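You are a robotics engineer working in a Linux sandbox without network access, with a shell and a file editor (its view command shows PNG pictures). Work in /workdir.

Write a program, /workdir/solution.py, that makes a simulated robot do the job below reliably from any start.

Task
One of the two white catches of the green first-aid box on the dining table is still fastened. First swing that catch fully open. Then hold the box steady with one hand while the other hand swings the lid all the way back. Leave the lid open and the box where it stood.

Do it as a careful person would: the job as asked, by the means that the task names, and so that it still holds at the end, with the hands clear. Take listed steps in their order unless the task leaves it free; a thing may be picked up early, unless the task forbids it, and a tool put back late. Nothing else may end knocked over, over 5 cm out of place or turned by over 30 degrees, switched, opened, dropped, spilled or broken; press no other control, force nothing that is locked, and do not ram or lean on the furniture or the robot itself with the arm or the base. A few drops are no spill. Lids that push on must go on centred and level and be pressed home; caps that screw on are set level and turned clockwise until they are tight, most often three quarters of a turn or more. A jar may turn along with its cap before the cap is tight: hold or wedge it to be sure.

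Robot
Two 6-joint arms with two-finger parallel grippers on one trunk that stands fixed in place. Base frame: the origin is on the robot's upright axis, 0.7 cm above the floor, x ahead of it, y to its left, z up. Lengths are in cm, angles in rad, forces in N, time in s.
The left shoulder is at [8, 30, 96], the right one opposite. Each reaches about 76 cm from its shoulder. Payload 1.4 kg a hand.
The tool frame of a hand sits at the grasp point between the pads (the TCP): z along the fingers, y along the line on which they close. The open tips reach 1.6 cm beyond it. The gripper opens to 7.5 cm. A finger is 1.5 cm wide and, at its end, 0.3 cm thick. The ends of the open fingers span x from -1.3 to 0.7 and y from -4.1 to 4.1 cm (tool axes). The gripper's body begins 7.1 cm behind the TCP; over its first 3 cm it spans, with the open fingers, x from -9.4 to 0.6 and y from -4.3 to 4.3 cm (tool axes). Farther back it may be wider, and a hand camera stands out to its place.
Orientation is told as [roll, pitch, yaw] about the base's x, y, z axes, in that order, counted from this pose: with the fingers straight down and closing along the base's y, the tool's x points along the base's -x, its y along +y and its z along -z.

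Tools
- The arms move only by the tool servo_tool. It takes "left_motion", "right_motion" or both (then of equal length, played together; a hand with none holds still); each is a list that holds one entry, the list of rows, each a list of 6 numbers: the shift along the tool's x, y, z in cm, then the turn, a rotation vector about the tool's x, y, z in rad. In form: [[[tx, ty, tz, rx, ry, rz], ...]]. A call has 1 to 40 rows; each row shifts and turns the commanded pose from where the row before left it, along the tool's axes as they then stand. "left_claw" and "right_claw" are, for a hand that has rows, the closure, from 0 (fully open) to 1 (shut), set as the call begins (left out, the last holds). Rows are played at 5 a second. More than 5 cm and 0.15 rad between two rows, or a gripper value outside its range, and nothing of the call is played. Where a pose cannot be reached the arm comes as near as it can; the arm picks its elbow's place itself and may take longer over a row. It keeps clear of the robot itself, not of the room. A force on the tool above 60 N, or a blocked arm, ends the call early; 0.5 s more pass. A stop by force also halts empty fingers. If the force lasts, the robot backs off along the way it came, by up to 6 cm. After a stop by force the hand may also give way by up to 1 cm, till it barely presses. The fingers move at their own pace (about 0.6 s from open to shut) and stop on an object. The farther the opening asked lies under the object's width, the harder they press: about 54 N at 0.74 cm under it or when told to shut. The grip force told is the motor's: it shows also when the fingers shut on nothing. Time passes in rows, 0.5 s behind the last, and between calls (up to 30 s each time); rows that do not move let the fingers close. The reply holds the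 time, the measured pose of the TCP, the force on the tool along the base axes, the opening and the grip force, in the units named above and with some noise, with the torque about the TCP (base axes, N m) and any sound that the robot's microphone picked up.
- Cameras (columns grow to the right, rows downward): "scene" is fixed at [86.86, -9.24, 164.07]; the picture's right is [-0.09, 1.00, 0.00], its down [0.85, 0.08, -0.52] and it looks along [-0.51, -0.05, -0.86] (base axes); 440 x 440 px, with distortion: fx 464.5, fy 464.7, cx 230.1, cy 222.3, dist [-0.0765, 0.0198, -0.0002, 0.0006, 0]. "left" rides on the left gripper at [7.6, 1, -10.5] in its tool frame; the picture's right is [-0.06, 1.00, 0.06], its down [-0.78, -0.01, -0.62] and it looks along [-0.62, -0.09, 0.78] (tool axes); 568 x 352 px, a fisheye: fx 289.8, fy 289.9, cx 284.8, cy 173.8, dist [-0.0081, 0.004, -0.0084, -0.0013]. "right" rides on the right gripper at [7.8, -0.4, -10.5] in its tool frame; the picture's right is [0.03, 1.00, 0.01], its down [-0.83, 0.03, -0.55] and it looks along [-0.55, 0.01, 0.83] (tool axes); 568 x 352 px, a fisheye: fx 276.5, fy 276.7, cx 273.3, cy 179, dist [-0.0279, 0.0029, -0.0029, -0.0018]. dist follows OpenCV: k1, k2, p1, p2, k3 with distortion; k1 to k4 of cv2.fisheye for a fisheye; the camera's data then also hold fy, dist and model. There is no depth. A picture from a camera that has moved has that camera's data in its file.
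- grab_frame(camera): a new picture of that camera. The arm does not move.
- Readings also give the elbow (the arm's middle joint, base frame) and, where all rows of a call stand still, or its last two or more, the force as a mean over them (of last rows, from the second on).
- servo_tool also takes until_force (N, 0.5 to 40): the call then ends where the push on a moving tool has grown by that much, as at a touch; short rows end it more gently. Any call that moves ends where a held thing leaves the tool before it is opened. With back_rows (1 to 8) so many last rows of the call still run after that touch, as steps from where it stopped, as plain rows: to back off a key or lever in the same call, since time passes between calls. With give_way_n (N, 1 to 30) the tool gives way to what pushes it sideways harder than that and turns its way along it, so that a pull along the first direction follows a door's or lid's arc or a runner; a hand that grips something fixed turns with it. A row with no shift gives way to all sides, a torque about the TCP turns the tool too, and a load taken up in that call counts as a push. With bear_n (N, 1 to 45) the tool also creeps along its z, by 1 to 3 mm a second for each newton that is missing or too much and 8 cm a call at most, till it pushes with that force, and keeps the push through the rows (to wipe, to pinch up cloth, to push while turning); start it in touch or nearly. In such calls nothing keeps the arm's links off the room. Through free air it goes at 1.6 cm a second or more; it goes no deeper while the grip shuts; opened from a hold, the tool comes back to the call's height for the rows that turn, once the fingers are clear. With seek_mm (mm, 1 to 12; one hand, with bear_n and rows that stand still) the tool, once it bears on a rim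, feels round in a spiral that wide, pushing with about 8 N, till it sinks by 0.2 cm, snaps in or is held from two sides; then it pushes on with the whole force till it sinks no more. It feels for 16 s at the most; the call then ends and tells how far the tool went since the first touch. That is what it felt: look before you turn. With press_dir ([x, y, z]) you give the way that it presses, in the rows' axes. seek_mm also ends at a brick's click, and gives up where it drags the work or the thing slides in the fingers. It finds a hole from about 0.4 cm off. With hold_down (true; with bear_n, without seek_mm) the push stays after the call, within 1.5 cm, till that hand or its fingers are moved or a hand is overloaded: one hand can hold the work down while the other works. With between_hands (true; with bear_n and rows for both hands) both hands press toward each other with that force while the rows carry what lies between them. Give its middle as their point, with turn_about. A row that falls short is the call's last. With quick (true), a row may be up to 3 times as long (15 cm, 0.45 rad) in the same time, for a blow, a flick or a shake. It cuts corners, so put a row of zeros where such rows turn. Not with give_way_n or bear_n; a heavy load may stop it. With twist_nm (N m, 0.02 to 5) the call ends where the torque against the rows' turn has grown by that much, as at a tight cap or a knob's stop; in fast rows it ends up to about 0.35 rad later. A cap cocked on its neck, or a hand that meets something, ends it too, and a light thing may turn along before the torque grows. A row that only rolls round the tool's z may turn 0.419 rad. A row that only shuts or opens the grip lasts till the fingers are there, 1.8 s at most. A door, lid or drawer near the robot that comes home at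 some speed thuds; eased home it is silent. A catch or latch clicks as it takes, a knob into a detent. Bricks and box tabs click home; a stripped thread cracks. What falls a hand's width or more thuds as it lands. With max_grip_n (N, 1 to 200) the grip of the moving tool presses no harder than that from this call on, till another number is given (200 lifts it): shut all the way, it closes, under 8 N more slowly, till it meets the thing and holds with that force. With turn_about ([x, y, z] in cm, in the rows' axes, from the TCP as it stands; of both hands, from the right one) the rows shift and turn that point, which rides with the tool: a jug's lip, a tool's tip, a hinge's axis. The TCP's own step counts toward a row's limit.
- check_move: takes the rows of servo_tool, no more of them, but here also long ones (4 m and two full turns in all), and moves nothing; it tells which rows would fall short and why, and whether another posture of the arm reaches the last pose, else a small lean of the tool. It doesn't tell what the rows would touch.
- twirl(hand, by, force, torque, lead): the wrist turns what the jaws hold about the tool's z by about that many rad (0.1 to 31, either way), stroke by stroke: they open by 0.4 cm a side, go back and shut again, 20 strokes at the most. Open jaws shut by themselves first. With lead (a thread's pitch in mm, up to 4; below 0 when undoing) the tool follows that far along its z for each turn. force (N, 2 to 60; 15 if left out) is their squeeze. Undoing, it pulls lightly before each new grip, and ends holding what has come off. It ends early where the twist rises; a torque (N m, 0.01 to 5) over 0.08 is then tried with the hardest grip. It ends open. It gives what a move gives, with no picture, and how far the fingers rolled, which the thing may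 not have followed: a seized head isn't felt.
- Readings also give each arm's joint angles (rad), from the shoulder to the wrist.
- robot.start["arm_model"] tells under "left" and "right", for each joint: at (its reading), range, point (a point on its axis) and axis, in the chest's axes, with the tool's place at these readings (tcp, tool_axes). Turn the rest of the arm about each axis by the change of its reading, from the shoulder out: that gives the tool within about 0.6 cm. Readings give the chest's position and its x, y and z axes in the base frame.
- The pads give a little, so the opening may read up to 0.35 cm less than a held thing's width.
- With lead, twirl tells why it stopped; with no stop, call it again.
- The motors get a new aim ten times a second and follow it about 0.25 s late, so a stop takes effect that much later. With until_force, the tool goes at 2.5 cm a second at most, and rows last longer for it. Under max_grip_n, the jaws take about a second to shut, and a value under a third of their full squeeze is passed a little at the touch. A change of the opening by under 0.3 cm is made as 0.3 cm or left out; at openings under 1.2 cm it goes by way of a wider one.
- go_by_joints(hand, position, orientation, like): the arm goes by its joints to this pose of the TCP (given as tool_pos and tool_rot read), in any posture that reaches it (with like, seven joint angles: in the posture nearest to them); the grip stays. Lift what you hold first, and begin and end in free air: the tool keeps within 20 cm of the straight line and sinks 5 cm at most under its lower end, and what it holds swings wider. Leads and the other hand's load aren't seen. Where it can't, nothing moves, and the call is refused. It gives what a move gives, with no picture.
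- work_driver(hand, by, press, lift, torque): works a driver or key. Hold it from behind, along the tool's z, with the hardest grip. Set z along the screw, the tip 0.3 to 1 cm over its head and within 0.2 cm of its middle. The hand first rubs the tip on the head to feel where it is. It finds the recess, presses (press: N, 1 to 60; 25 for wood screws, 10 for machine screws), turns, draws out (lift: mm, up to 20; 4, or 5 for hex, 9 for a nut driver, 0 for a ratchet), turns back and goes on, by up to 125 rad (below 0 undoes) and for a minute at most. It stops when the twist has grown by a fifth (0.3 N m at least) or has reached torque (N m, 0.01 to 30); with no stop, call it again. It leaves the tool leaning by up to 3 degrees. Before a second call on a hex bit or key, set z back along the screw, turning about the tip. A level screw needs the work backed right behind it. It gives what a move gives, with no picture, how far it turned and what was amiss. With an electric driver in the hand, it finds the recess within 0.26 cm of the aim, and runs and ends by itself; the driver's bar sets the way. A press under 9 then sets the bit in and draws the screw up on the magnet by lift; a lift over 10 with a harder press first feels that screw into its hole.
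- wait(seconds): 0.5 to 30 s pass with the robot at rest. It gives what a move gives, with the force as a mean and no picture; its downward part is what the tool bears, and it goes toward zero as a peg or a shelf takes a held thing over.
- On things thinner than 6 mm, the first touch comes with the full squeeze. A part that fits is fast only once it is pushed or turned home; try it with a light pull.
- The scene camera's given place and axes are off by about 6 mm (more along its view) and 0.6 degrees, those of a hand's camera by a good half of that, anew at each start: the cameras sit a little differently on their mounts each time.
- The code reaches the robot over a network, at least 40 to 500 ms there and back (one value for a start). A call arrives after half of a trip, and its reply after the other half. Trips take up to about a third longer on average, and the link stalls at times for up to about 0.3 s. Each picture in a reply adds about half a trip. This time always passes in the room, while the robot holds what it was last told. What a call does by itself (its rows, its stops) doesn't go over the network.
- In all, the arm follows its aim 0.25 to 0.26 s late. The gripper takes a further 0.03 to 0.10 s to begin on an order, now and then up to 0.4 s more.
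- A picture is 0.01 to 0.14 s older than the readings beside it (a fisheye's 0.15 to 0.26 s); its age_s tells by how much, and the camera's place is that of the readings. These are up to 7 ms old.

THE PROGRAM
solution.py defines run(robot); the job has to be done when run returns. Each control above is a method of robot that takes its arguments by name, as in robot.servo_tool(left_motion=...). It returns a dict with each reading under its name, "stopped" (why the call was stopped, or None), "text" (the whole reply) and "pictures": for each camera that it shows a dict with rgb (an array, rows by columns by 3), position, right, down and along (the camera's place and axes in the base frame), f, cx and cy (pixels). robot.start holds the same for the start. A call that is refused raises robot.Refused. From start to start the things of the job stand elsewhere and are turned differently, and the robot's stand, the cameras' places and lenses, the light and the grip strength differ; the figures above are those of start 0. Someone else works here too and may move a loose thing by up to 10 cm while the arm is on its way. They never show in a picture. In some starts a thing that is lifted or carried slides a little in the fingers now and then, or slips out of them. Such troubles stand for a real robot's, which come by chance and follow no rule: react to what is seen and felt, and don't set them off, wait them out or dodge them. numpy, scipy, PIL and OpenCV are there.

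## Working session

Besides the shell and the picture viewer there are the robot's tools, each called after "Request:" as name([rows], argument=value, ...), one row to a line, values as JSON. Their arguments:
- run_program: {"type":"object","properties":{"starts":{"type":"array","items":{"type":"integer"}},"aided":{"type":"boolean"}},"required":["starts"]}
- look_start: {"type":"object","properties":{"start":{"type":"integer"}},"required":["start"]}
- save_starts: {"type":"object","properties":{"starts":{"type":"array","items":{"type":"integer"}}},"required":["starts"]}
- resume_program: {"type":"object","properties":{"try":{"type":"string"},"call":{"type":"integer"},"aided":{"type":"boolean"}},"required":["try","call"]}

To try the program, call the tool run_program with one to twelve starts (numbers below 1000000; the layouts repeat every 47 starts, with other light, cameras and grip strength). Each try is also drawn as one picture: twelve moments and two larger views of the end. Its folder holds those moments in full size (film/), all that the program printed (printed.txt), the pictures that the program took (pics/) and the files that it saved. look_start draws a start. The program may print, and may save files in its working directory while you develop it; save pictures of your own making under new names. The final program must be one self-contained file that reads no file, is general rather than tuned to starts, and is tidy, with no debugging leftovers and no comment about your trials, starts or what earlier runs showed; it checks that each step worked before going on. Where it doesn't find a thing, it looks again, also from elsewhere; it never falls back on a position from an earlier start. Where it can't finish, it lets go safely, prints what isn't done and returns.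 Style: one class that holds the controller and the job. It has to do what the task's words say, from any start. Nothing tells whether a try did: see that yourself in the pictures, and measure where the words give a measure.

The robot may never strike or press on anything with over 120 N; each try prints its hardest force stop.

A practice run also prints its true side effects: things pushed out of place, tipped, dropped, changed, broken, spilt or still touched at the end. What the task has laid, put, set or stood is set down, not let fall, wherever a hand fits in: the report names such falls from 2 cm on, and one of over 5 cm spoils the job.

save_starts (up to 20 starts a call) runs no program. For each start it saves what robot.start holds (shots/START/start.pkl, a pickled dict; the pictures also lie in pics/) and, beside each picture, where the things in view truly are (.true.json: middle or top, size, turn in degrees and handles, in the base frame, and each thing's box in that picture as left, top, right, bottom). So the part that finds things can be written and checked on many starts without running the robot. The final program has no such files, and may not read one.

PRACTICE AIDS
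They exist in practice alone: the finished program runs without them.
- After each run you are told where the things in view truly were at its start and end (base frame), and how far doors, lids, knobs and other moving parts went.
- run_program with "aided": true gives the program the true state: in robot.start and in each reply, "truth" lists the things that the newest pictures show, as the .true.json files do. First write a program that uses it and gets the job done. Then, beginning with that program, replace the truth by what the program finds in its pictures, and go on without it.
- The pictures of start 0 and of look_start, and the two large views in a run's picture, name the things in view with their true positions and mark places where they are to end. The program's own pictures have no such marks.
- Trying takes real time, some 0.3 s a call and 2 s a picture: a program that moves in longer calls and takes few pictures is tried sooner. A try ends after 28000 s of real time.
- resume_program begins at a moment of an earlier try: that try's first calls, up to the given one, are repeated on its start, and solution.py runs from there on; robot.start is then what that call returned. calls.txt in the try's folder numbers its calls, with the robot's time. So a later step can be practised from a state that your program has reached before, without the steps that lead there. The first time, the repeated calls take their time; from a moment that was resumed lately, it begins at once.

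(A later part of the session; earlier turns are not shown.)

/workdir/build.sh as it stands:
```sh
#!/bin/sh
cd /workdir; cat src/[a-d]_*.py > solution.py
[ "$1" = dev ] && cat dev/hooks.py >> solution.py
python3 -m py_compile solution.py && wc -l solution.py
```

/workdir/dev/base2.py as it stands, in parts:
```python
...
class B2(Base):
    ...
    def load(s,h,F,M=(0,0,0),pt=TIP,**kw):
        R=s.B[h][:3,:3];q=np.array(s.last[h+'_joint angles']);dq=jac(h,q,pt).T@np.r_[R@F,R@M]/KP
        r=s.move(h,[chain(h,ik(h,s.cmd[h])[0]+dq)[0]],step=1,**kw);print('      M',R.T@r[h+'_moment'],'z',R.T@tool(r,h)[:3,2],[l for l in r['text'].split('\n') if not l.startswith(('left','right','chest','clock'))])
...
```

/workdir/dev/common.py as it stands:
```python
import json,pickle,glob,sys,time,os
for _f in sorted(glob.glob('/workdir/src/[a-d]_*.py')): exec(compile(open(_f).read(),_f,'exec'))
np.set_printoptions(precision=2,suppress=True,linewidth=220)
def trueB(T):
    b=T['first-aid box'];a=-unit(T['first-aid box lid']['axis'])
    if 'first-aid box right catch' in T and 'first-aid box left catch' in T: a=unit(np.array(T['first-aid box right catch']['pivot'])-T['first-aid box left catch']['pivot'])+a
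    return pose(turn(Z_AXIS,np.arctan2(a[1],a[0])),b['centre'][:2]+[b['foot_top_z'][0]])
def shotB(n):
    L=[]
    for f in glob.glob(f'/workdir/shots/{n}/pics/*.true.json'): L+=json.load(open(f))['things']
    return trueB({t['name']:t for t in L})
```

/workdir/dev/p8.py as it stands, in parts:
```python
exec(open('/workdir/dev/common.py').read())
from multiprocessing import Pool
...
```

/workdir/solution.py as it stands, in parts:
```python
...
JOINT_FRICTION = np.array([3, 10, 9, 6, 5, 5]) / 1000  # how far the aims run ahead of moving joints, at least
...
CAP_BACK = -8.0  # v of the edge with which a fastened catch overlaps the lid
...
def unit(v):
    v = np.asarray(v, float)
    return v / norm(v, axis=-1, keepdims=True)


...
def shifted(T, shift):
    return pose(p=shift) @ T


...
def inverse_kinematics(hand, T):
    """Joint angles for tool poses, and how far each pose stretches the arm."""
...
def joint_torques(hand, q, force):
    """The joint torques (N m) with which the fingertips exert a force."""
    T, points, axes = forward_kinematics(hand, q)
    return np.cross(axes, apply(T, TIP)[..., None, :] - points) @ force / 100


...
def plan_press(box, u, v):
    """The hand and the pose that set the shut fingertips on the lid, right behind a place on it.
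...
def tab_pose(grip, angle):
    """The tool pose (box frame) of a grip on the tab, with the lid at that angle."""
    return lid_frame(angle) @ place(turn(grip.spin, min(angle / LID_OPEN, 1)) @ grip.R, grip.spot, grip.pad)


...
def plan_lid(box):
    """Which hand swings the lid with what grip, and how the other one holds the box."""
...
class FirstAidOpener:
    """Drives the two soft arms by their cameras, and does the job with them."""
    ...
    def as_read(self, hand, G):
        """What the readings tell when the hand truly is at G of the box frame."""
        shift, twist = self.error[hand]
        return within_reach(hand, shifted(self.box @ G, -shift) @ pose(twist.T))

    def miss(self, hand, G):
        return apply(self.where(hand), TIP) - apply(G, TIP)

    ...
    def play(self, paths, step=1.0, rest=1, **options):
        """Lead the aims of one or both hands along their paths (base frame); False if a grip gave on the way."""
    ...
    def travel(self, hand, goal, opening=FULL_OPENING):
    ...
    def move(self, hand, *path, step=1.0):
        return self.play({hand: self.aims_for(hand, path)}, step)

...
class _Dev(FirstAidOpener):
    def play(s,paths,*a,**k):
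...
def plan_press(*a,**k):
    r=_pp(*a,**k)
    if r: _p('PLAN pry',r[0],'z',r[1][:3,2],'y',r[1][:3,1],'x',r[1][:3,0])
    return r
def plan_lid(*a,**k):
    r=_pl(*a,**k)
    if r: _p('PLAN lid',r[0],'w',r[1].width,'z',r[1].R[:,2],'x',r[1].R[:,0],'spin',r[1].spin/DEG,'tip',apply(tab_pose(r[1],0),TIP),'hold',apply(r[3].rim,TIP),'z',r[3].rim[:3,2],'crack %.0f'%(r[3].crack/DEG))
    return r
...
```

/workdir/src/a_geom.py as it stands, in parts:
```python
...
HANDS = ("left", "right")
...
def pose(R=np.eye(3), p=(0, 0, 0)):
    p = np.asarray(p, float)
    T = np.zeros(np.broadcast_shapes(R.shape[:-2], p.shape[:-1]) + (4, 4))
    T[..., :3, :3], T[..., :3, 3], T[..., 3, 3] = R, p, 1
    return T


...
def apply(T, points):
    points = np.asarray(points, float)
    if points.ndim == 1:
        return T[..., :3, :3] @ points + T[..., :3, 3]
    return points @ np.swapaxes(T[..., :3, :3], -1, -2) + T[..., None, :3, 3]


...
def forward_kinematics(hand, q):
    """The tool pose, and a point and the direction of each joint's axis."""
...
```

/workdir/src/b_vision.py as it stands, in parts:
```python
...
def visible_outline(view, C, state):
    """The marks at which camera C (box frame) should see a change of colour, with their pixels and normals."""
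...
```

```bash
cd /workdir && cat > dev/K <<'EOF'
#!/bin/bash
# usage: K run pattern
grep -E "$2" /workdir/runs/$1/log.txt | sed -E 's/ +/ /g; s/\[ /[/g; s/ \]/]/g; s/ang \[90.0, 90.0, /lid[/; s/; the commanded pose.*//' | cut -c1-${3:-170}
EOF
chmod +x dev/K; for r in 13 35 19 26; do echo $r; dev/K 026_start$r "CREEP|PLAN lid"; done; dev/L 026_start6 50 75 | grep -v PLAN | cut -c1-150
```

```text
13
PLAN lid left w 4.0 z [0. 0.64 -0.77] x [-0. -0.77 -0.64] spin [140. 0. 0.] tip [0. -9.11 7.02] hold [12. -6. 5.85] z [-0.7 -0.17 -0.7] crack 14
 CREEP 15 0.70 pad-spot [-0.03 -0.06 0.16] turn [-0. -0. -0.] lid -0.0
 CREEP 20 0.90 pad-spot [-0. -0.24 0.05] turn [0. 0. 0.] lid 11.1
 CREEP 22 0.76 pad-spot [-0.03 -0.25 -0.02] turn [1. -0. 0.] lid 14.8
 CREEP 26 0.91 pad-spot [-0.09 -0.34 -0.2] turn [-1. -0. -0.] lid 36.9
 CREEP 28 0.90 pad-spot [0.1 -0.15 -0.24] turn [-1. -0. 0.] lid 56.3
 CREEP 30 0.88 pad-spot [0.05 -0.05 -0.3] turn [-1. 2. 0.] lid 80.3
 CREEP 32 0.86 pad-spot [-0.03 0.05 -0.19] turn [-3. -0. 0.] lid 100.0
35
PLAN lid left w 4.0 z [0. 0.64 -0.77] x [-0. -0.77 -0.64] spin [150. 0. 0.] tip [0. -9.11 7.02] hold [12. -6. 5.85] z [-0.71 -0. -0.71] crack 12
 CREEP 15 0.93 pad-spot [-0.04 0.04 0.13] turn [-0. -0. -0.] lid -0.0
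 CREEP 20 0.90 pad-spot [-0.04 -0.11 0.06] turn [1. 1. 0.] lid 10.4
 CREEP 22 0.91 pad-spot [-0.03 -0.05 0.08] turn [0. -0. -0.] lid 11.8
 CREEP 24 0.90 pad-spot [-0.04 -0.05 0.07] turn [0. -0. -0.] lid 12.8
 CREEP 29 0.88 pad-spot [0.02 -0.11 -0.06] turn [-1. -0. 0.] lid 32.1
 CREEP 31 0.77 pad-spot [-0.03 -0.03 0.02] turn [-0. 0. -0.] lid 52.5
 CREEP 33 0.87 pad-spot [0.16 -0.03 -0.02] turn [-0. -1. 0.] lid 73.5
 CREEP 35 0.87 pad-spot [0.07 0. 0.01] turn [0. -0. -0.] lid 94.2
 CREEP 37 0.85 pad-spot [0.05 -0.01 0.04] turn [-2. 1. 0.] lid 100.0
19
PLAN lid left w 1.396461312971618 z [-0.78 0.45 -0.42] x [0.5 0.87 0.] spin [25.84 30.79 -19.18] tip [-0.05 -9.33 7.37] hold [11.5 0. 7.09] z [-0.54 -0.64 -0.54] crack 27
 CREEP 18 0.91 pad-spot [-0.58 -0.38 -0.02] turn [-0. 0. 0.] lid 0.2
 CREEP 24 0.89 pad-spot [-0.65 -0.43 -0.02] turn [-1. -0. -3.] lid 19.3
 CREEP 26 0.90 pad-spot [-0.64 -0.44 -0.06] turn [-0. 1. -3.] lid 28.3
 CREEP 32 0.82 pad-spot [-0.64 -0.51 0.09] turn [1. 1. -1.] lid 7.7
 CREEP 34 0.86 pad-spot [-0.59 -0.48 0.04] turn [1. 1. -2.] lid 1.9
PLAN lid left w 1.396461312971618 z [-0.78 0.45 -0.42] x [0.5 0.87 0.] spin [16.15 19.25 -19.68] tip [-0.05 -9.33 7.37] hold [11.5 2. 7.03] z [-0.71 -0.5 -0.5] crack 27
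 CREEP 41 0.87 pad-spot [-0.05 -0.15 -0.14] turn [0. 1. 1.] lid 1.0
 CREEP 46 0.81 pad-spot [-0.03 -0.05 -0.17] turn [1. 0. -1.] lid 22.3
 CREEP 48 0.92 pad-spot [-0.05 -0.05 -0.11] turn [1. 0. -1.] lid 29.8
 CREEP 53 0.86 pad-spot [0.02 -0.15 -0.08] turn [0. 1. -0.] lid 51.4
 CREEP 55 0.76 pad-spot [0.48 -0.13 -0.07] turn [-0. 1. 0.] lid 74.8
 CREEP 57 0.82 pad-spot [0.61 -1.59 -0.48] turn [3. 0. -2.] lid 100.6
 CREEP 59 0.77 pad-spot [0.21 -0.22 -0.18] turn [2. -1. -0.] lid 104.8
26
PLAN lid right w 4.0 z [0. -0.64 -0.77] x [-0. 0.77 -0.64] spin [60. 0. 0.] tip [0. -10.63 6.88] hold [12. -6. 5.85] z [-0.71 -0. -0.71] crack 12
 CREEP 17 0.89 pad-spot [-0. -0.07 -0.1] turn [-0. 0. -0.] lid -0.0
 CREEP 22 0.90 pad-spot [0.03 -0.05 -0.13] turn [-1. 0. -0.] lid 11.9
 CREEP 24 0.90 pad-spot [0.04 -0.05 -0.13] turn [-0. 0. -0.] lid 12.6
 CREEP 26 0.90 pad-spot [0.03 -0.05 -0.13] turn [-0. 0. -0.] lid 12.8
 CREEP 28 0.88 pad-spot [0.02 -0.05 -0.14] turn [0. 0. -0.] lid 13.0
 CREEP 30 0.88 pad-spot [0.02 -0.05 -0.13] turn [-0. 0. -0.] lid 12.7
 CREEP 32 0.89 pad-spot [0.02 -0.05 -0.13] turn [-0. 0. -0.] lid 13.0
 CREEP 34 0.89 pad-spot [0.02 -0.05 -0.13] turn [0. 0. -0.] lid 12.9
 CREEP 36 0.89 pad-spot [0.03 -0.05 -0.13] turn [-0. 0. -0.] lid 13.0
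 CREEP 38 0.90 pad-spot [0.01 -0.06 -0.15] turn [0. 1. -1.] lid 13.5
 CREEP 44 0.88 pad-spot [-0.03 -0.25 -0.16] turn [1. -0. -4.] lid 2.1
 CREEP 46 0.91 pad-spot [-0.02 -0.25 -0.13] turn [0. -0. -4.] lid 0.4
PLAN lid right w 4.0 z [0. -0.59 -0.81] x [-0. 0.81 -0.59] spin [50. 0. 0.] tip [0. -10.43 6.85] hold [12. -6. 5.85] z [-0.71 -0. -0.71] crack 12
 CREEP 56 0.92 pad-spot [0.02 -0.07 -0.07] turn [-0. 0. 0.] lid 0.1
 CREEP 61 0.87 pad-spot [0.05 -0.05 -0.12] turn [-1. 0. -0.] lid 11.9
 CREEP 63 0.89 pad-spot [0.04 -0.05 -0.11] turn [-1. 0. -0.] lid 12.5
 CREEP 65 0.88 pad-spot [0.03 -0.05 -0.12] turn [-0. 0. -0.] lid 13.0
 CREEP 67 0.89 pad-spot [0.03 -0.05 -0.11] turn [-1. 0. -0.] lid 13.1
 CREEP 69 0.89 pad-spot [0.03 -0.05 -0.11] turn [-0. 0. -0.] lid 13.1
 CREEP 71 0.89 pad-spot [0.03 -0.05 -0.1] turn [-1. 0. -0.] lid 12.9
 CREEP 73 0.88 pad-spot [0.01 -0.05 -0.13] turn [0. 0. -0.] lid 13.4
 CREEP 77 0.88 pad-spot [0.01 -0.02 -0.13] turn [-1. 0. -0.] lid 35.0
 CREEP 79 0.87 pad-spot [-0. 0.02 -0.16] turn [-1. -0. -0.] lid 56.1
 CREEP 81 0.87 pad-spot [0.01 0.07 -0.25] turn [-1. -1. -0.] lid 78.2
 CREEP 83 0.82 pad-spot [0.02 0.12 -0.23] turn [-2. -0. -1.] lid 99.7
 CREEP 85 0.86 pad-spot [0.02 0.12 -0.21] turn [-2. 0. -0.] lid 98.5
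 50 82.8 r [-0.01 -9.08 7.05] dq [2 7 0 -1 4 5] F [-3 -2 1] w 6.19 0N lid[-0.0] 
 LOC 14 r 0.85 267 tip [-0.01 -9.1 7.03] jump [-0. -0.02 -0.02] err [-0.1 1.4 1.2] [1.2 -1.8 -3.] 
 52 85.8 r [-0.04 -9.2 6.96] dq [1 7 -1 -3 0 3] F [-1 -1 1] w 3.99 10N lid[-0.0] 
 53 87.0 r [-0.04 -9.2 6.96] dq [1 7 -1 -3 0 3] F [-2 -1 2] w 3.99 9N lid[-0.0] 
brace_box left
 55 97.9 l [-15.54 -5.86 11.32] dq [4 7 1 -5 2 -4] F [0 0 1] w 7.46 0N lid[-0.0] 
 TRK 15 True 0.92 [0.01 0.09] -0.2 lid 0.0
 CREEP 16 0.85 pad-spot [-0.03 -0.09 -0.09] turn [-1. 0. -0.] lid 0.1
 LOC 17 l 0.90 168 tip [-16.17 -5.92 12.55] jump [-0.64 -0.01 1.24] err [-0.9 0.7 1.9] [-3.5 1.9 -2.2] 
 59 100.2 l [-16.19 -5.95 12.5] dq [4 5 -2 1 2 -4] F [0 1 1] w 0.0 38N lid[-0.0] 
 60 102.6 l [-13.69 -6.11 5.64] dq [-5 7 -16 2 -5 -5] F [-3 1 2] w 0.0 38N lid[-0.0] 
 61 103.6 l [-13.28 -5.98 5.83] dq [-3 -5 -5 -4 -2 -1] F [0 0 -1] w 0.0 38N lid[-0.0] 
 LOC 18 l 0.93 129 tip [-13.24 -6.02 5.8] jump [0.03 -0.05 -0.03] err [-0.9 0.7 1.9] [-3.4 2.3 -1.5] 
 63 105.4 l [-12.69 -6.01 5.5] dq [-4 8 -17 7 -7 -3] F [-3 1 2] w 0.0 38N lid[0.0] box [0.1 0.1 0.] 0 0
 LOC 19 r 0.86 246 tip [-0.03 -9.2 6.95] jump [-0.05 0.04 -0.01] err [-0.2 1.4 1.2] [1.2 -1.8 -3.] 
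carry_lid right 0.25162298112402404 left
 65 111.7 r [0.14 -9.26 9.92] dq [1 -29 -4 -14 -20 1] F [5 3 -3] w 3.99 10N lid[9.5] box [0.2 -0.5 0.] -1 0
 65 111.7 l [-12.66 -6.04 5.14] dq [-3 1 -15 -2 -4 -4] F [-4 2 2] w 0.0 39N lid[9.5] box [0.2 -0.5 0.] -1 0
 TRK 20 True 0.91 [0.24 -0.44] -1.2 lid 10.2
 CREEP 21 0.91 pad-spot [-0.03 -0.17 -0.15] turn [1. 0. 0.] lid 9.4
 68 114.7 r [-0.01 -8.63 10.2] dq [0 -25 -2 -23 -34 0] F [1 2 -2] w 3.99 9N lid[9.3] box [0.3 -0.4 0.] -1 0
 68 114.7 l [-12.76 -5.75 5.04] dq [-6 0 -14 -3 -7 -6] F [-4 2 2] w 0.0 38N lid[9.3] box [0.3 -0.4 0.] -1 0
 TRK 22 True 0.90 [0.27 -0.42] -1.2 lid 9.7
 CREEP 23 0.90 pad-spot [-0.02 -0.16 -0.14] turn [1. 1. 0.] lid 9.2
 71 117.7 r [-0.02 -8.57 10.19] dq [3 -28 0 -14 -37 7] F [4 2 -3] w 3.99 10N lid[9.4] box [0.2 -0.3 0.] 0 0
 71 117.7 l [-12.75 -5.71 5.01] dq [-2 0 -14 -6 -4 -5] F [-5 2 2] w 0.0 39N lid[9.4] box [0.2 -0.3 0.] 0 0
 TRK 24 True 0.90 [0.28 -0.31] -0.9 lid 9.9
 CREEP 25 0.92 pad-spot [-0.03 -0.16 -0.15] turn [1. 1. 0.] lid 9.4
 74 120.8 r [0.03 -8.75 10.25] dq [4 -27 2 -19 -9 9] F [4 3 -2] w 3.99 10N lid[9.5] box [0.3 -0.4 0.] 0 0
 74 120.8 l [-12.74 -5.77 4.92] dq [-3 -3 -13 -7 -5 -5] F [-5 2 2] w 0.0 39N lid[9.5] box [0.3 -0.4 0.] 0 0
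 TRK 26 True 0.90 [0.32 -0.34] -1.0 lid 9.9
 CREEP 27 0.92 pad-spot [-0.03 -0.17 -0.15] turn [1. 0. 0.] lid 9.5
```

```bash
cd /workdir && cat > dev/f1.py <<'EOF'
exec(open('/workdir/dev/common.py').read())
import matplotlib;matplotlib.use('Agg');import matplotlib.pyplot as plt
runs=sorted(glob.glob('runs/026*/mov.pkl'))
fig,ax=plt.subplots(len(runs),6,figsize=(18,2.4*len(runs)))
for r,f in enumerate(runs):
    M=pickle.load(open(f,'rb'))
    for h,mk in zip(HANDS,'ox'):
        L=[m for m in M if m['h']==h]
        for a,b in zip(L,L[1:]):
            if 'press' in b['ctx'] or b['holds'] or np.abs(b['dq']).max()>.06 or np.abs(b['dq']).max()<1e-6: continue
            T,J,A=forward_kinematics(h,b['q']);com=np.array([(J[1]+J[2])/2,(J[2]+J[3])/2,(J[3]+J[4])/2,apply(T,[-3,0,-10])]);ms=[1.1,.7,.8,.8];first=[1,2,3,5]
            g=np.array([sum(m*9.8*np.cross(A[j],c-J[j])[2]/100 for m,c,k in zip(ms,com,first) if j<=k) for j in range(6)])
            for j in range(6):
                d=b['q'][j]-a['q'][j]
                ax[r,j].plot(g[j] if j else b['q'][0],1e3*b['dq'][j],mk,ms=3,color='gray' if abs(d)<.0015 or 'travel' in b['ctx'] else 'r' if d>0 else 'b')
    ax[r,0].set_ylabel(f[9:17])
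plt.tight_layout();plt.savefig('pics/f1.png',dpi=80)
EOF
python3 dev/f1.py
```

```text
Traceback (most recent call last):
  File "/workdir/dev/f1.py", line 2, in <module>
    import matplotlib;matplotlib.use('Agg');import matplotlib.pyplot as plt
    ^^^^^^^^^^^^^^^^^
ModuleNotFoundError: No module named 'matplotlib'
```

```bash
cd /workdir && cat > dev/f1.py <<'EOF'
exec(open('/workdir/dev/common.py').read())
runs=sorted(glob.glob(sys.argv[1]+'*/mov.pkl'))
W,Hh=230,170;img=np.full((Hh*len(runs),W*6,3),255,np.uint8)
XR=[(-.5,1.5),(4,16),(2,9),(-.5,3),(-1,1),(-.2,.2)]
def grav(h,q):
    T,J,A=forward_kinematics(h,q);com=np.array([(J[1]+J[2])/2,(J[2]+J[3])/2,(J[3]+J[4])/2,apply(T,[-3,0,-10])]);ms=[1.1,.7,.8,.8];first=[1,2,3,5]
    return -np.array([sum(m*9.8*np.cross(A[j],c-J[j])[2]/100 for m,c,k in zip(ms,com,first) if j<=k) for j in range(6)])
for r,f in enumerate(runs):
    M=pickle.load(open(f,'rb'))
    for j in range(6):
        for y in (-20,-10,0,10,20): cv2.line(img,(j*W+4,r*Hh+75-y*3),(j*W+W-4,r*Hh+75-y*3),(120,)*3 if y==0 else (225,)*3)
    cv2.putText(img,f[9:17],(2,r*Hh+12),0,.4,(0,0,0))
    for h in HANDS:
        L=[m for m in M if m['h']==h]
        for a,b in zip(L,L[1:]):
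            if 'press' in b['ctx'] or b['holds'] or np.abs(b['dq']).max()>.06 or np.abs(b['dq']).max()<1e-6: continue
            g=grav(h,b['q']);g[0]=b['q'][0]
            for j in range(6):
                d=b['q'][j]-a['q'][j];x=(g[j]-XR[j][0])/(XR[j][1]-XR[j][0])
                c=(170,)*3 if abs(d)<.002 or 'travel' in b['ctx'] else (0,0,255) if d>0 else (255,0,0)
                cv2.drawMarker(img,(int(j*W+W*np.clip(x,0,1)),int(r*Hh+75-3e3*b['dq'][j])),c,cv2.MARKER_SQUARE if h=='left' else cv2.MARKER_TILTED_CROSS,4)
cv2.imwrite('pics/f1.png',img)
EOF
python3 dev/f1.py runs/026
```

```text
(no output)
```

View /workdir/pics/f1.png

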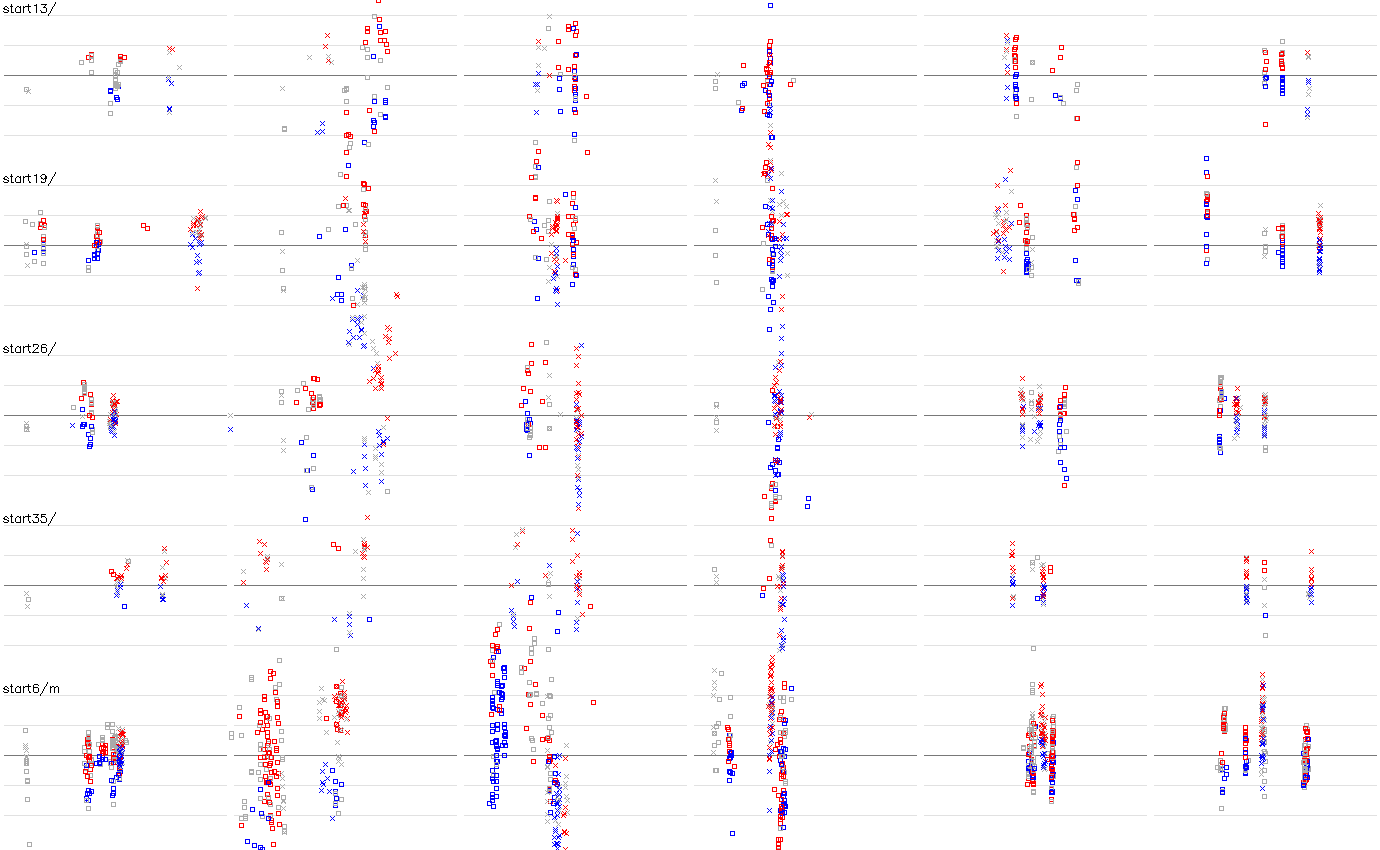

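```bash
cd /workdir && grep -n '!!' runs/026_start26/log.txt runs/026_start19/log.txt | head; S(){ sed -n "$2" runs/$1/log.txt | sed -E 's/ +/ /g; s/\[ /[/g; s/ \]/]/g; s/ang \[90.0, 90.0, /lid[/' | cut -c1-140; }; n=$(grep -n '!!' runs/026_start26/log.txt | head -1 | cut -d: -f1); S 026_start26 "$((n-20)),${n}p";  n=$(grep -n '!!' runs/026_start19/log.txt | head -1 | cut -d: -f1); S 026_start19 "$((n-20)),${n}p"
```

```text
runs/026_start26/log.txt:136:!! pinch_wall the left hand does not get to its place
runs/026_start26/log.txt:137:!! open_lid the left hand does not get to its place
runs/026_start19/log.txt:122:!! press_wall the right hand does not get to its place
runs/026_start19/log.txt:123:!! open_lid the right hand does not get to its place
 CREEP 38 0.90 pad-spot [0.01 -0.06 -0.15] turn [0. 1. -1.] lid 13.5
pinch_wall left
 98 169.7 l [14.01 -6. 6.41] dq [-3 -24 7 -43 -18 1] F [3 -1 -2] w 0.0 45N lid[13.4] box [1.4 1.6 0.] -2 0
 99 171.1 l [14.61 -5.91 5.94] dq [1 -24 -3 -54 -23 7] F [0 1 -2] w 2.58 0N lid[13.4] box [1.1 1.6 0.] -3 0
 LOC 39 l 0.93 166 tip [13.89 -6.02 6.01] jump [-0.72 -0.11 0.07] err [0.5 0.7 -1.] [-0.8 0.8 1.9] [90. 90. 14.]
 101 173.4 l [13.16 -5.91 5.21] dq [19 11 -23 -74 -15 18] F [-7 7 3] w 2.58 0N lid[13.4] box [0.5 1.8 0.] -3 0
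 102 174.7 l [12.76 -5.81 5.05] dq [22 8 -25 -81 -8 26] F [-7 8 3] w 2.58 0N lid[13.4] box [0.1 1.9 0.] -3 0
 103 176.2 l [12.66 -5.81 5.13] dq [22 -9 -21 -90 -26 28] F [-6 7 2] w 2.55 0N lid[13.4] box [0.1 1.9 0.] -3 0
 104 177.6 l [12.65 -5.7 5.1] dq [22 -13 -5 -82 -41 25] F [1 5 -1] w 2.58 0N lid[13.4] box [0.1 1.9 0.] -3 0
 LOC 40 l 0.91 170 tip [13.88 -5.92 5.09] jump [1.22 -0.22 -0.] err [-0.1 1.8 -1.] [-1.2 0.6 1.8] [90. 90. 14.]
 106 179.7 l [13.13 -5.31 4.72] dq [24 5 -23 -85 -43 21] F [-8 8 2] w 2.55 0N lid[13.4] box [-0.8 2.1 0.] -2 0
 107 181.2 l [13.12 -5.35 4.81] dq [28 -13 -31 -97 -44 9] F [-8 8 1] w 2.55 0N lid[13.4] box [-0.8 2.1 0.] -2 0
 108 182.4 l [13.05 -5.32 4.87] dq [29 -17 -31 -111 -50 13] F [-8 8 -1] w 2.55 0N lid[13.4] box [-0.8 2.1 0.] -2 0
 109 183.7 l [13.06 -5.31 4.88] dq [29 -20 -25 -118 -49 19] F [-7 8 -2] w 2.55 0N lid[13.4] box [-0.8 2.1 0.] -2 0
 LOC 41 l 0.91 169 tip [13.89 -5.63 4.82] jump [0.84 -0.32 -0.06] err [-0.3 2.7 -1.1] [-1.3 0.9 2.1] [90. 90. 14.]
 111 185.8 l [13.28 -5.4 4.73] dq [28 0 -28 -121 -18 26] F [-7 9 2] w 2.55 0N lid[13.5] box [-1.5 2.3 0.] -2 0
 112 187.1 l [13.23 -5.37 4.56] dq [22 4 -25 -124 -35 28] F [-9 8 2] w 2.55 0N lid[13.5] box [-1.6 2.3 0.] -2 0
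 113 188.4 l [13.22 -5.34 4.63] dq [20 -13 -11 -122 -52 27] F [-3 5 0] w 2.55 0N lid[13.5] box [-1.6 2.3 0.] -2 0
 114 189.6 l [13.23 -5.35 4.63] dq [19 -17 -10 -118 -58 19] F [-2 5 -1] w 2.55 0N lid[13.5] box [-1.6 2.3 0.] -2 0
 LOC 42 l 0.92 167 tip [13.88 -5.6 4.63] jump [0.65 -0.25 -0.01] err [-0.5 3.4 -1.1] [-1.3 1.3 2.6] [90. 90. 14.]
!! pinch_wall the left hand does not get to its place
 91 174.9 r [11.9 -1.05 5.25] dq [-5 -16 6 0 13 -5] F [-2 2 0] w 0.0 41N lid[28.0] box [-0.7 -0.4 0.] 2 0
 TRK 25 True 0.96 [-0.76 -0.31] 1.2 lid 28.3
 CREEP 26 0.90 pad-spot [-0.64 -0.44 -0.06] turn [-0. 1. -3.] lid 28.3
press_wall right
 94 177.9 r [13.1 0.06 7.12] dq [8 -30 14 9 5 -6] F [2 5 -2] w 0.0 40N lid[28.0] box [-0.7 -0.4 0.] 2 0
 95 179.2 r [13.45 0.35 7.23] dq [8 -26 -5 17 0 0] F [0 -2 -1] w 0.0 40N lid[28.0] box [-0.7 -0.4 0.] 2 0
 96 180.6 r [13.57 0.14 7.46] dq [8 -5 -19 23 7 5] F [-2 -8 0] w 0.0 40N lid[28.0] box [-0.7 -0.4 0.] 2 0
 LOC 27 r 0.79 42 tip [13.62 -0.03 7.55] jump [0.05 -0.17 0.09] err [1.5 -2.6 -1.5] [-2.8 1.1 0.5] [90. 90. 28.3]
 98 183.1 r [11.16 0.03 7.32] dq [3 -15 6 2 -2 -4] F [1 3 -1] w 0.0 40N lid[28.0] box [-0.7 -0.4 0.] 2 0
 99 184.4 r [11.36 -0.01 7.35] dq [6 -19 -3 14 8 1] F [1 1 -1] w 0.0 41N lid[28.0] box [-0.7 -0.4 0.] 2 0
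 100 185.8 r [11.4 0.04 7.38] dq [8 -24 -2 3 10 0] F [0 0 -1] w 0.0 40N lid[28.0] box [-0.7 -0.4 0.] 2 0
 101 187.0 r [11.51 -0.02 7.66] dq [7 -24 4 6 4 1] F [2 3 -2] w 0.0 41N lid[28.0] box [-0.7 -0.4 0.] 2 0
 LOC 28 r 0.80 41 tip [11.32 -0.26 6.92] jump [-0.19 -0.25 -0.74] err [1.8 -2.3 -2.3] [-2.6 4.3 -2.1] [90. 90. 28.3]
 103 189.0 r [11.38 -0.08 7.7] dq [0 -24 8 2 -4 5] F [2 5 -2] w 0.0 41N lid[28.0] box [-0.7 -0.4 0.] 2 0
 104 190.3 r [11.48 -0.11 7.68] dq [4 -24 6 12 -1 6] F [1 2 -2] w 0.0 40N lid[28.0] box [-0.7 -0.4 0.] 2 0
 LOC 29 r 0.67 44 tip [11.62 -0.35 7.21] jump [0.14 -0.23 -0.47] err [1.7 -2. -2.7] [-1.7 6.2 -3.1] [90. 90. 28.3]
 106 192.6 r [11.47 -0.02 7.24] dq [0 -28 9 10 7 10] F [2 4 -2] w 0.0 40N lid[28.0] box [-0.8 -0.3 0.] 2 0
 107 193.9 r [11.53 -0.01 7.24] dq [5 -33 10 -2 17 8] F [0 3 -2] w 0.0 40N lid[28.0] box [-0.8 -0.3 0.] 2 0
 108 195.2 r [11.59 0.03 7.46] dq [5 -32 8 -10 24 0] F [2 6 -3] w 0.0 40N lid[28.0] box [-0.8 -0.3 0.] 2 0
 LOC 30 r 0.68 37 tip [12.02 0.35 8.11] jump [0.43 0.32 0.66] err [1.3 -2.2 -2.] [-3.6 3.2 -0.7] [90. 90. 28.3]
!! press_wall the right hand does not get to its place
```

```bash
cd /workdir && cat > dev/show.py <<'EOF'
exec(open('/workdir/dev/common.py').read())
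ims=[]
for a in sys.argv[1:]:
    r,i=a.split(':');e=pickle.load(open(f'/workdir/runs/{r}/log.pkl','rb'))[int(i)];v=e['view'];im=np.ascontiguousarray(v['rgb'][...,::-1])
    if 'C' in e:
        for p in visible_outline(v,e['C'],e['state'])[1]: cv2.circle(im,tuple(map(int,p.round())),1,(0,0,255),-1)
    cv2.putText(im,a,(3,14),0,.5,(0,255,255));ims.append(cv2.resize(im,(568,352)) if im.shape[0]!=352 else im)
while len(ims)%2: ims.append(0*ims[0])
cv2.imwrite('/workdir/pics/show.png',np.vstack([np.hstack(ims[i:i+2]) for i in range(0,len(ims),2)]))
EOF
python3 dev/show.py 026_start26:39 026_start26:41 026_start19:27 026_start19:29; dev/L 026_start26 62 97 | grep " l \[" | cut -c1-130
```

```text
 62 124.3 l [15.42 -6.37 11.7] dq [2 10 8 -6 -5 2] F [0 0 2] w 7.51 0N lid[-0.0] box [0.7 1.5 0.] -4 0
 66 128.1 l [16.4 -7.15 10.57] dq [2 10 4 -2 -5 2] F [0 1 2] w 0.0 45N lid[-0.0] box [0.7 1.5 0.] -4 0
 67 130.4 l [13.6 -6.01 5.88] dq [5 12 -5 -17 9 11] F [-4 1 3] w 0.0 45N lid[-0.0] box [0.7 1.5 0.] -4 0
 69 133.1 l [12.55 -6.16 5.64] dq [10 11 -13 -16 6 8] F [-4 3 2] w 0.0 46N lid[0.0] box [0.6 1.6 0.] -4 0
 71 140.0 l [12.18 -6.1 5.51] dq [7 5 -5 -22 5 11] F [-6 3 1] w 0.0 46N lid[11.5] box [0.2 1.9 0.] -4 0
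 74 143.7 l [12.69 -6.38 5.47] dq [7 4 -4 -24 3 9] F [-6 3 1] w 0.0 46N lid[12.5] box [0.2 1.9 0.] -4 0
 77 147.0 l [12.76 -6.42 5.46] dq [7 5 -5 -23 3 10] F [-5 3 2] w 0.0 45N lid[12.7] box [0.2 1.9 0.] -4 0
 80 150.3 l [12.77 -6.44 5.48] dq [8 5 -2 -30 4 11] F [-5 3 2] w 0.0 45N lid[12.9] box [0.2 1.9 0.] -4 0
 83 153.6 l [12.76 -6.45 5.47] dq [9 6 -4 -30 4 11] F [-5 2 2] w 0.0 45N lid[12.6] box [0.2 1.9 0.] -4 0
 86 157.0 l [12.74 -6.42 5.35] dq [8 3 -4 -29 3 12] F [-6 4 2] w 0.0 46N lid[12.9] box [0.2 1.9 0.] -4 0
 89 160.1 l [12.76 -6.42 5.32] dq [8 5 -6 -29 0 11] F [-6 3 2] w 0.0 46N lid[12.8] box [0.2 1.9 0.] -4 0
 92 163.4 l [12.79 -6.35 5.28] dq [9 5 -6 -34 2 12] F [-6 4 2] w 0.0 46N lid[12.9] box [0.3 1.9 0.] -4 0
 95 166.8 l [12.85 -6.29 5.06] dq [10 3 -7 -41 0 12] F [-7 4 2] w 0.0 46N lid[13.4] box [0.4 1.8 0.] -4 0
```

View /workdir/pics/show.png

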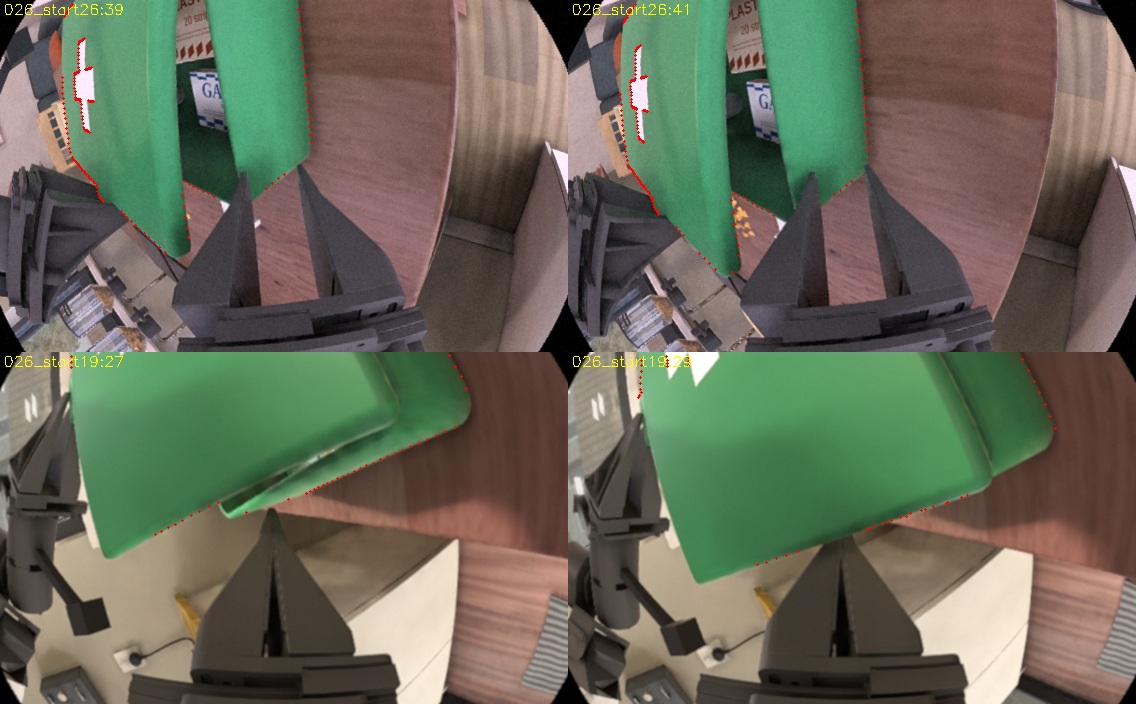

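```bash
cd /workdir && python3 - <<'EOF'
exec(open('/workdir/dev/common.py').read())
np.set_printoptions(precision=3)
M=pickle.load(open('runs/026_start26/mov.pkl','rb'))
for m in M:
    if m['h']=='left' and m['n'] in (62,69,80,95,98,99,104,114): print(m['n'],m['q'],np.delete(m['jq'],2)-m['q'],(1e3*m['dq']).round())
print()
for m in M:
    if m['h']=='right' and m['n'] in (60,61,71,74,77,80): print(m['n'],m['q'],np.delete(m['jq'],2)-m['q'],(1e3*m['dq']).round())
M=pickle.load(open('runs/026_start6/mov.pkl','rb'));print()
for m in M:
    if m['h']=='right' and m['n'] in (53,65,68,71,74): print(m['n'],m['q'],np.delete(m['jq'],2)-m['q'],(1e3*m['dq']).round())
EOF
dev/L 026_start26 0 40 | grep -E "pry|lower|box \[" | awk 'NR%3==1' | cut -c1-150 | head -12
```

```text
62 [0.141 0.467 2.003 0.049 1.047 0.943] [-0.     0.001 -0.003  0.002  0.    -0.001] [ 2. 11.  8. -6. -6.  2.]
69 [ 0.227  0.65   1.96  -0.13   1.1    1.055] [ 0.     0.001 -0.002  0.003 -0.    -0.001] [ 11.  12. -14. -16.   7.   9.]
80 [ 0.235  0.664  1.935 -0.111  1.106  1.058] [ 0.001 -0.001  0.001 -0.001  0.001  0.   ] [  8.   6.  -3. -31.   4.  11.]
95 [ 0.236  0.67   1.933 -0.098  1.112  1.059] [-0.    -0.002 -0.001  0.002  0.     0.   ] [ 10.   3.  -8. -42.   1.  12.]
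98 [ 0.223  0.596  2.    -0.1    1.107  1.041] [ 0.     0.001 -0.002  0.002  0.001  0.001] [ -3. -25.   8. -43. -18.   1.]
99 [ 0.218  0.595  2.011 -0.089  1.113  1.035] [ 0.    -0.     0.     0.     0.001  0.   ] [  2. -24.  -3. -55. -24.   7.]
104 [ 0.241  0.642  1.986 -0.121  1.123  1.087] [ 0.002 -0.    -0.003  0.004 -0.001 -0.001] [ 22. -13.  -6. -83. -41.  25.]
114 [ 0.281  0.674  1.935 -0.092  1.145  1.126] [-0.    -0.     0.001 -0.001 -0.    -0.   ] [  19.  -17.  -10. -119.  -58.   20.]

60 [ 0.507  0.998  1.065  0.31   1.477 -0.087] [-0.001 -0.    -0.002  0.001 -0.002 -0.   ] [-1. 14. -1.  3.  0.  0.]
71 [ 0.494  0.848  1.235  0.206  1.459 -0.088] [ 0.     0.    -0.005  0.003  0.002  0.001] [ -0. -24.   9.  -3. -16.   5.]
74 [ 0.494  0.836  1.246  0.201  1.459 -0.086] [-0.     0.    -0.003  0.003  0.    -0.   ] [  4. -16.  -4.   7. -24.   7.]
77 [ 0.495  0.838  1.237  0.212  1.457 -0.086] [ 0.001 -0.    -0.001  0.001 -0.     0.   ] [ 10. -18.   4.  -3. -28.  11.]
80 [ 0.495  0.841  1.227  0.224  1.457 -0.086] [ 0.001  0.    -0.     0.001 -0.    -0.   ] [ 16. -20.  13. -15. -31.  14.]

53 [ 0.563  0.767  1.503  0.262  1.303 -0.281] [ 0.001 -0.001 -0.002  0.002  0.001  0.   ] [ 2.  8. -2. -4.  0.  3.]
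65 [ 0.545  0.669  1.597  0.179  1.266 -0.256] [-0.    -0.001 -0.002  0.001 -0.001 -0.001] [  2. -30.  -5. -14. -21.   1.]
68 [ 0.545  0.67   1.601  0.169  1.263 -0.257] [ 0.    -0.    -0.001  0.    -0.001 -0.001] [  0. -26.  -3. -24. -35.   1.]
71 [ 0.543  0.674  1.595  0.17   1.253 -0.263] [ 0.002  0.    -0.002  0.003  0.002  0.001] [  3. -29.   1. -15. -38.   7.]
74 [ 0.543  0.672  1.595  0.174  1.255 -0.263] [ 0.    -0.    -0.002  0.001  0.002  0.001] [  5. -28.   2. -20. -10.   9.]
PLAN pry right z [-0.57 -0.41 -0.71] y [0.19 -0.91 0.37] x [0.8 -0.08 -0.6]
 18 28.6 r [-8.48 -7.88 9.23] dq [-2 20 1 35 2 0] F [-4 -1 2] w 0.0 42N ang [-0.0] box [-0.1 -0.1 0.] 0 0
 21 35.1 r [-7.84 -7.34 7.93] dq [0 111 62 207 -46 -25] F [-4 -2 14] w 0.0 42N ang [0.0] box [-0.1 -0.1 0.] 0 0
 24 42.3 r [-8.02 -8.33 9.43] dq [1 7 0 2 0 2] F [-5 -2 0] w 2.21 0N ang [60.4] box [-0.1 0.1 0.] 0 0
lower_catch right
 30 53.6 r [-7.98 -8.59 8.86] dq [-3 11 -6 7 -3 0] F [-4 -2 1] w 0.0 44N ang [60.4] box [-0.1 0.1 0.] 0 0
 34 58.2 r [-7.98 -8.8 9.38] dq [-4 10 6 1 -5 -1] F [0 1 2] w 0.0 44N ang [60.4] box [-0.1 0.1 0.] 0 0
 38 65.3 r [-8.11 -12.46 6.16] dq [3 40 0 29 6 3] F [-3 -2 4] w 0.0 44N lid[-0.0] box [-0.1 0.1 0.] 0 0 heard: click
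```

```bash
cd /workdir && cat > dev/x2.py <<'EOF'
exec(open('/workdir/dev/common.py').read())
D=[]
for n in (0,6,8,18,26,28,13,19):
    B=shotB(n);h,G=plan_press(B,-8,CAP_BACK);sw,g,ho,hold=plan_lid(B)
    for hh,GG in ((h,G),(sw,tab_pose(g,0)),(ho,hold.rim))[n%2:n%2+2]: D.append((hh,shifted(B@GG,[0,0,9]).round(5).tolist()))
src=''.join(open(f).read() for f in sorted(glob.glob('/workdir/src/[a-d]_*.py')))
open('/workdir/solution.py','w').write(src+'DATA=%r\n'%D+'''
def jac(h,q): return np.stack([100*joint_torques(h,q,a) for a in np.eye(3)])
def run(robot):
    import pickle
    j=FirstAidOpener(robot);j.box=pose(p=[50,0,70]);out=[];rg=np.random.default_rng(0)
    for h,T in DATA:
        G=inv(j.box)@np.array(T);j.travel(h,j.as_read(h,G))
        for rep in range(2):
          d=unit(rg.normal(size=3)+[0,0,.7])*1.2
          for alg in 'ABCDE':
            j.move(h,shifted(G,d));E=[]
            if alg=='E':
                def dither(q):
                    amp=np.array([8,22,18,15,10,10])/1e3
                    j.play({h:forward_kinematics(h,q+np.outer([1,-.9,.8,-.7,.6,-.5,.4,-.2,0],amp))[0]},step=4.9)
                dither(inverse_kinematics(h,j.as_read(h,G))[0]+[0,-.008,-.006,0,0,0])
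            else: j.move(h,G)
            E.append(j.miss(h,G))
            for k in range(4):
                if norm(E[-1])<.12: break
                q,lead=j.lead(h);e=-j.miss(h,G);J=jac(h,q)
                if alg=='A': j.move(h,G)
                else:
                    if alg=='D': J=J*[1,1,0,1,1,0]
                    dq=J.T@np.linalg.solve(J@J.T+9*np.eye(3),e)
                    if alg in 'BD': new=np.clip(lead+4*dq,np.minimum(lead,-JOINT_FRICTION),np.maximum(lead,JOINT_FRICTION))+dq
                    if alg=='C': new=lead+1.6*dq
                    if alg=='E': dither(q+lead+dq)
                    else: j.play({h:[forward_kinematics(h,q+new)[0]]})
                E.append(j.miss(h,G))
            j.play({h:[]},rest=15);out.append((alg,h,np.array(E),j.miss(h,G)))
        j.travel(h,j.rest_pose[h])
    pickle.dump(out,open('out.pkl','wb'))
    raise SystemExit(1)
''')
EOF
python3 dev/x2.py; cat > dev/x2a.py <<'EOF'
exec(open('/workdir/dev/common.py').read())
O=sum([pickle.load(open(f,'rb')) for f in glob.glob(sys.argv[1]+'*/out.pkl')],[])
for a in sorted({o[0] for o in O}):
    L=[o for o in O if o[0]==a];E=np.array([[norm(o[2][min(k,len(o[2])-1)]) for k in range(5)]+[norm(o[3]),norm(o[3]-o[2][-1])] for o in L])
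    print(a,len(L),'mean',E.mean(0),'p90',np.percentile(E,90,axis=0),'tries %.1f'%np.mean([len(o[2]) for o in L]))
EOF
```

```text
(no output)
```

Request:
run_program(starts=[13,6], aided=true)

```text
start 13: the program crashed; ended at 1869 s after 933 calls; force stops 0; side effects: none; picture: runs/027_start13/film.png
truly, at the start (base frame, cm): first-aid box left catch middle [62.6, 7.7, 82.0], turned to 0.0 degrees (shut 0.0, open 90.0); first-aid box middle [54.9, -1.5, 78.0], turned -178.0 degrees; first-aid box lid middle [54.9, -1.4, 82.2], turned to -0.0 degrees (shut 0.0, open 100.0); first-aid box right catch middle [46.5, 9.9, 79.2], turned to 90.0 degrees (shut 0.0, open 90.0); plaster pack middle [49.0, -4.7, 76.1], turned -175.0 degrees; apple middle [74.4, 22.3, 79.1], turned 134.0 degrees; fruit bowl middle [78.7, 23.3, 78.1], turned 74.0 degrees; apple middle [79.9, 27.6, 79.1], turned 74.0 degrees; draughts piece middle [80.7, -20.6, 76.2], turned 150.0 degrees; lemon middle [81.8, 20.2, 78.7], turned -166.0 degrees; draughts piece middle [82.4, -25.6, 76.2], turned 150.0 degrees
truly, at the end (base frame, cm): first-aid box left catch middle [62.6, 7.7, 82.0], turned to 0.0 degrees (shut 0.0, open 90.0); first-aid box middle [54.9, -1.5, 78.0], turned -178.0 degrees; first-aid box lid middle [54.9, -1.4, 82.2], turned to -0.0 degrees (shut 0.0, open 100.0); first-aid box right catch middle [46.5, 9.9, 79.2], turned to 90.0 degrees (shut 0.0, open 90.0); plaster pack middle [49.0, -4.7, 76.1], turned -175.0 degrees
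truly, parts that move: first-aid box left catch turns from 0 (shut) to 90 (open) degrees: 0 at the start, 0 to 0 on the way, 0 at the end; first-aid box lid turns from 0 (shut) to 100 (open) degrees: -0 at the start, -0 to -0 on the way, -0 at the end; first-aid box right catch turns from 0 (shut) to 90 (open) degrees: 90 at the start, 90 to 90 on the way, 90 at the end

start 6: the program crashed; ended at 1982 s after 1012 calls; force stops 0; side effects: none; picture: runs/027_start6/film.png
truly, at the start (base frame, cm): first-aid box left catch middle [43.1, 6.9, 81.8], turned to 0.0 degrees (shut 0.0, open 90.0); first-aid box middle [54.8, 9.7, 77.8], turned -35.0 degrees; first-aid box lid middle [54.7, 9.6, 82.0], turned to -0.0 degrees (shut 0.0, open 100.0); first-aid box right catch middle [54.7, -4.4, 79.0], turned to 90.0 degrees (shut 0.0, open 90.0); apple middle [68.7, 34.8, 78.9], turned 179.0 degrees; plaster pack middle [61.4, 8.8, 75.9], turned -32.0 degrees; fruit bowl middle [73.1, 34.7, 77.9], turned 179.0 degrees; apple middle [75.2, 30.9, 78.9], turned -121.0 degrees; lemon middle [75.4, 38.5, 78.5], turned -61.0 degrees
truly, at the end (base frame, cm): first-aid box left catch middle [43.1, 6.9, 81.8], turned to 0.0 degrees (shut 0.0, open 90.0); first-aid box middle [54.8, 9.7, 77.8], turned -35.0 degrees; first-aid box lid middle [54.7, 9.6, 82.0], turned to -0.0 degrees (shut 0.0, open 100.0); apple middle [68.7, 34.8, 78.9], turned 179.0 degrees; battery charger middle [37.2, 77.9, 82.8], turned -41.0 degrees; first-aid box right catch middle [54.7, -4.4, 79.0], turned to 90.0 degrees (shut 0.0, open 90.0); fruit bowl middle [73.1, 34.7, 77.9], turned 179.0 degrees; lemon middle [75.4, 38.5, 78.5], turned -61.0 degrees; apple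 middle [75.2, 30.9, 78.9], turned -121.0 degrees
truly, parts that move: first-aid box left catch turns from 0 (shut) to 90 (open) degrees: 0 at the start, 0 to 0 on the way, 0 at the end; first-aid box lid turns from 0 (shut) to 100 (open) degrees: -0 at the start, -0 to -0 on the way, -0 at the end; first-aid box right catch turns from 0 (shut) to 90 (open) degrees: 90 at the start, 90 to 90 on the way, 90 at the end
```

```bash
cd /workdir && ./build.sh dev; python3 dev/x2a.py runs/027
```

```text
1264 solution.py
A 64 mean [0.49 0.33 0.29 0.25 0.23 0.23 0.02] p90 [1.06 0.7  0.74 0.58 0.53 0.53 0.04] tries 3.9
B 64 mean [0.55 0.39 0.23 0.27 0.29 0.29 0.02] p90 [1.09 1.04 0.5  0.53 0.86 0.89 0.05] tries 3.7
C 64 mean [0.5  0.43 0.32 0.22 0.18 0.18 0.01] p90 [1.06 0.92 0.7  0.5  0.35 0.35 0.02] tries 3.9
D 64 mean [0.47 0.32 0.25 0.21 0.22 0.22 0.01] p90 [1.06 0.54 0.6  0.46 0.56 0.57 0.02] tries 3.8
E 64 mean [0.47 0.26 0.24 0.26 0.26 0.26 0.01] p90 [0.7  0.46 0.48 0.55 0.71 0.71 0.02] tries 4.1
```

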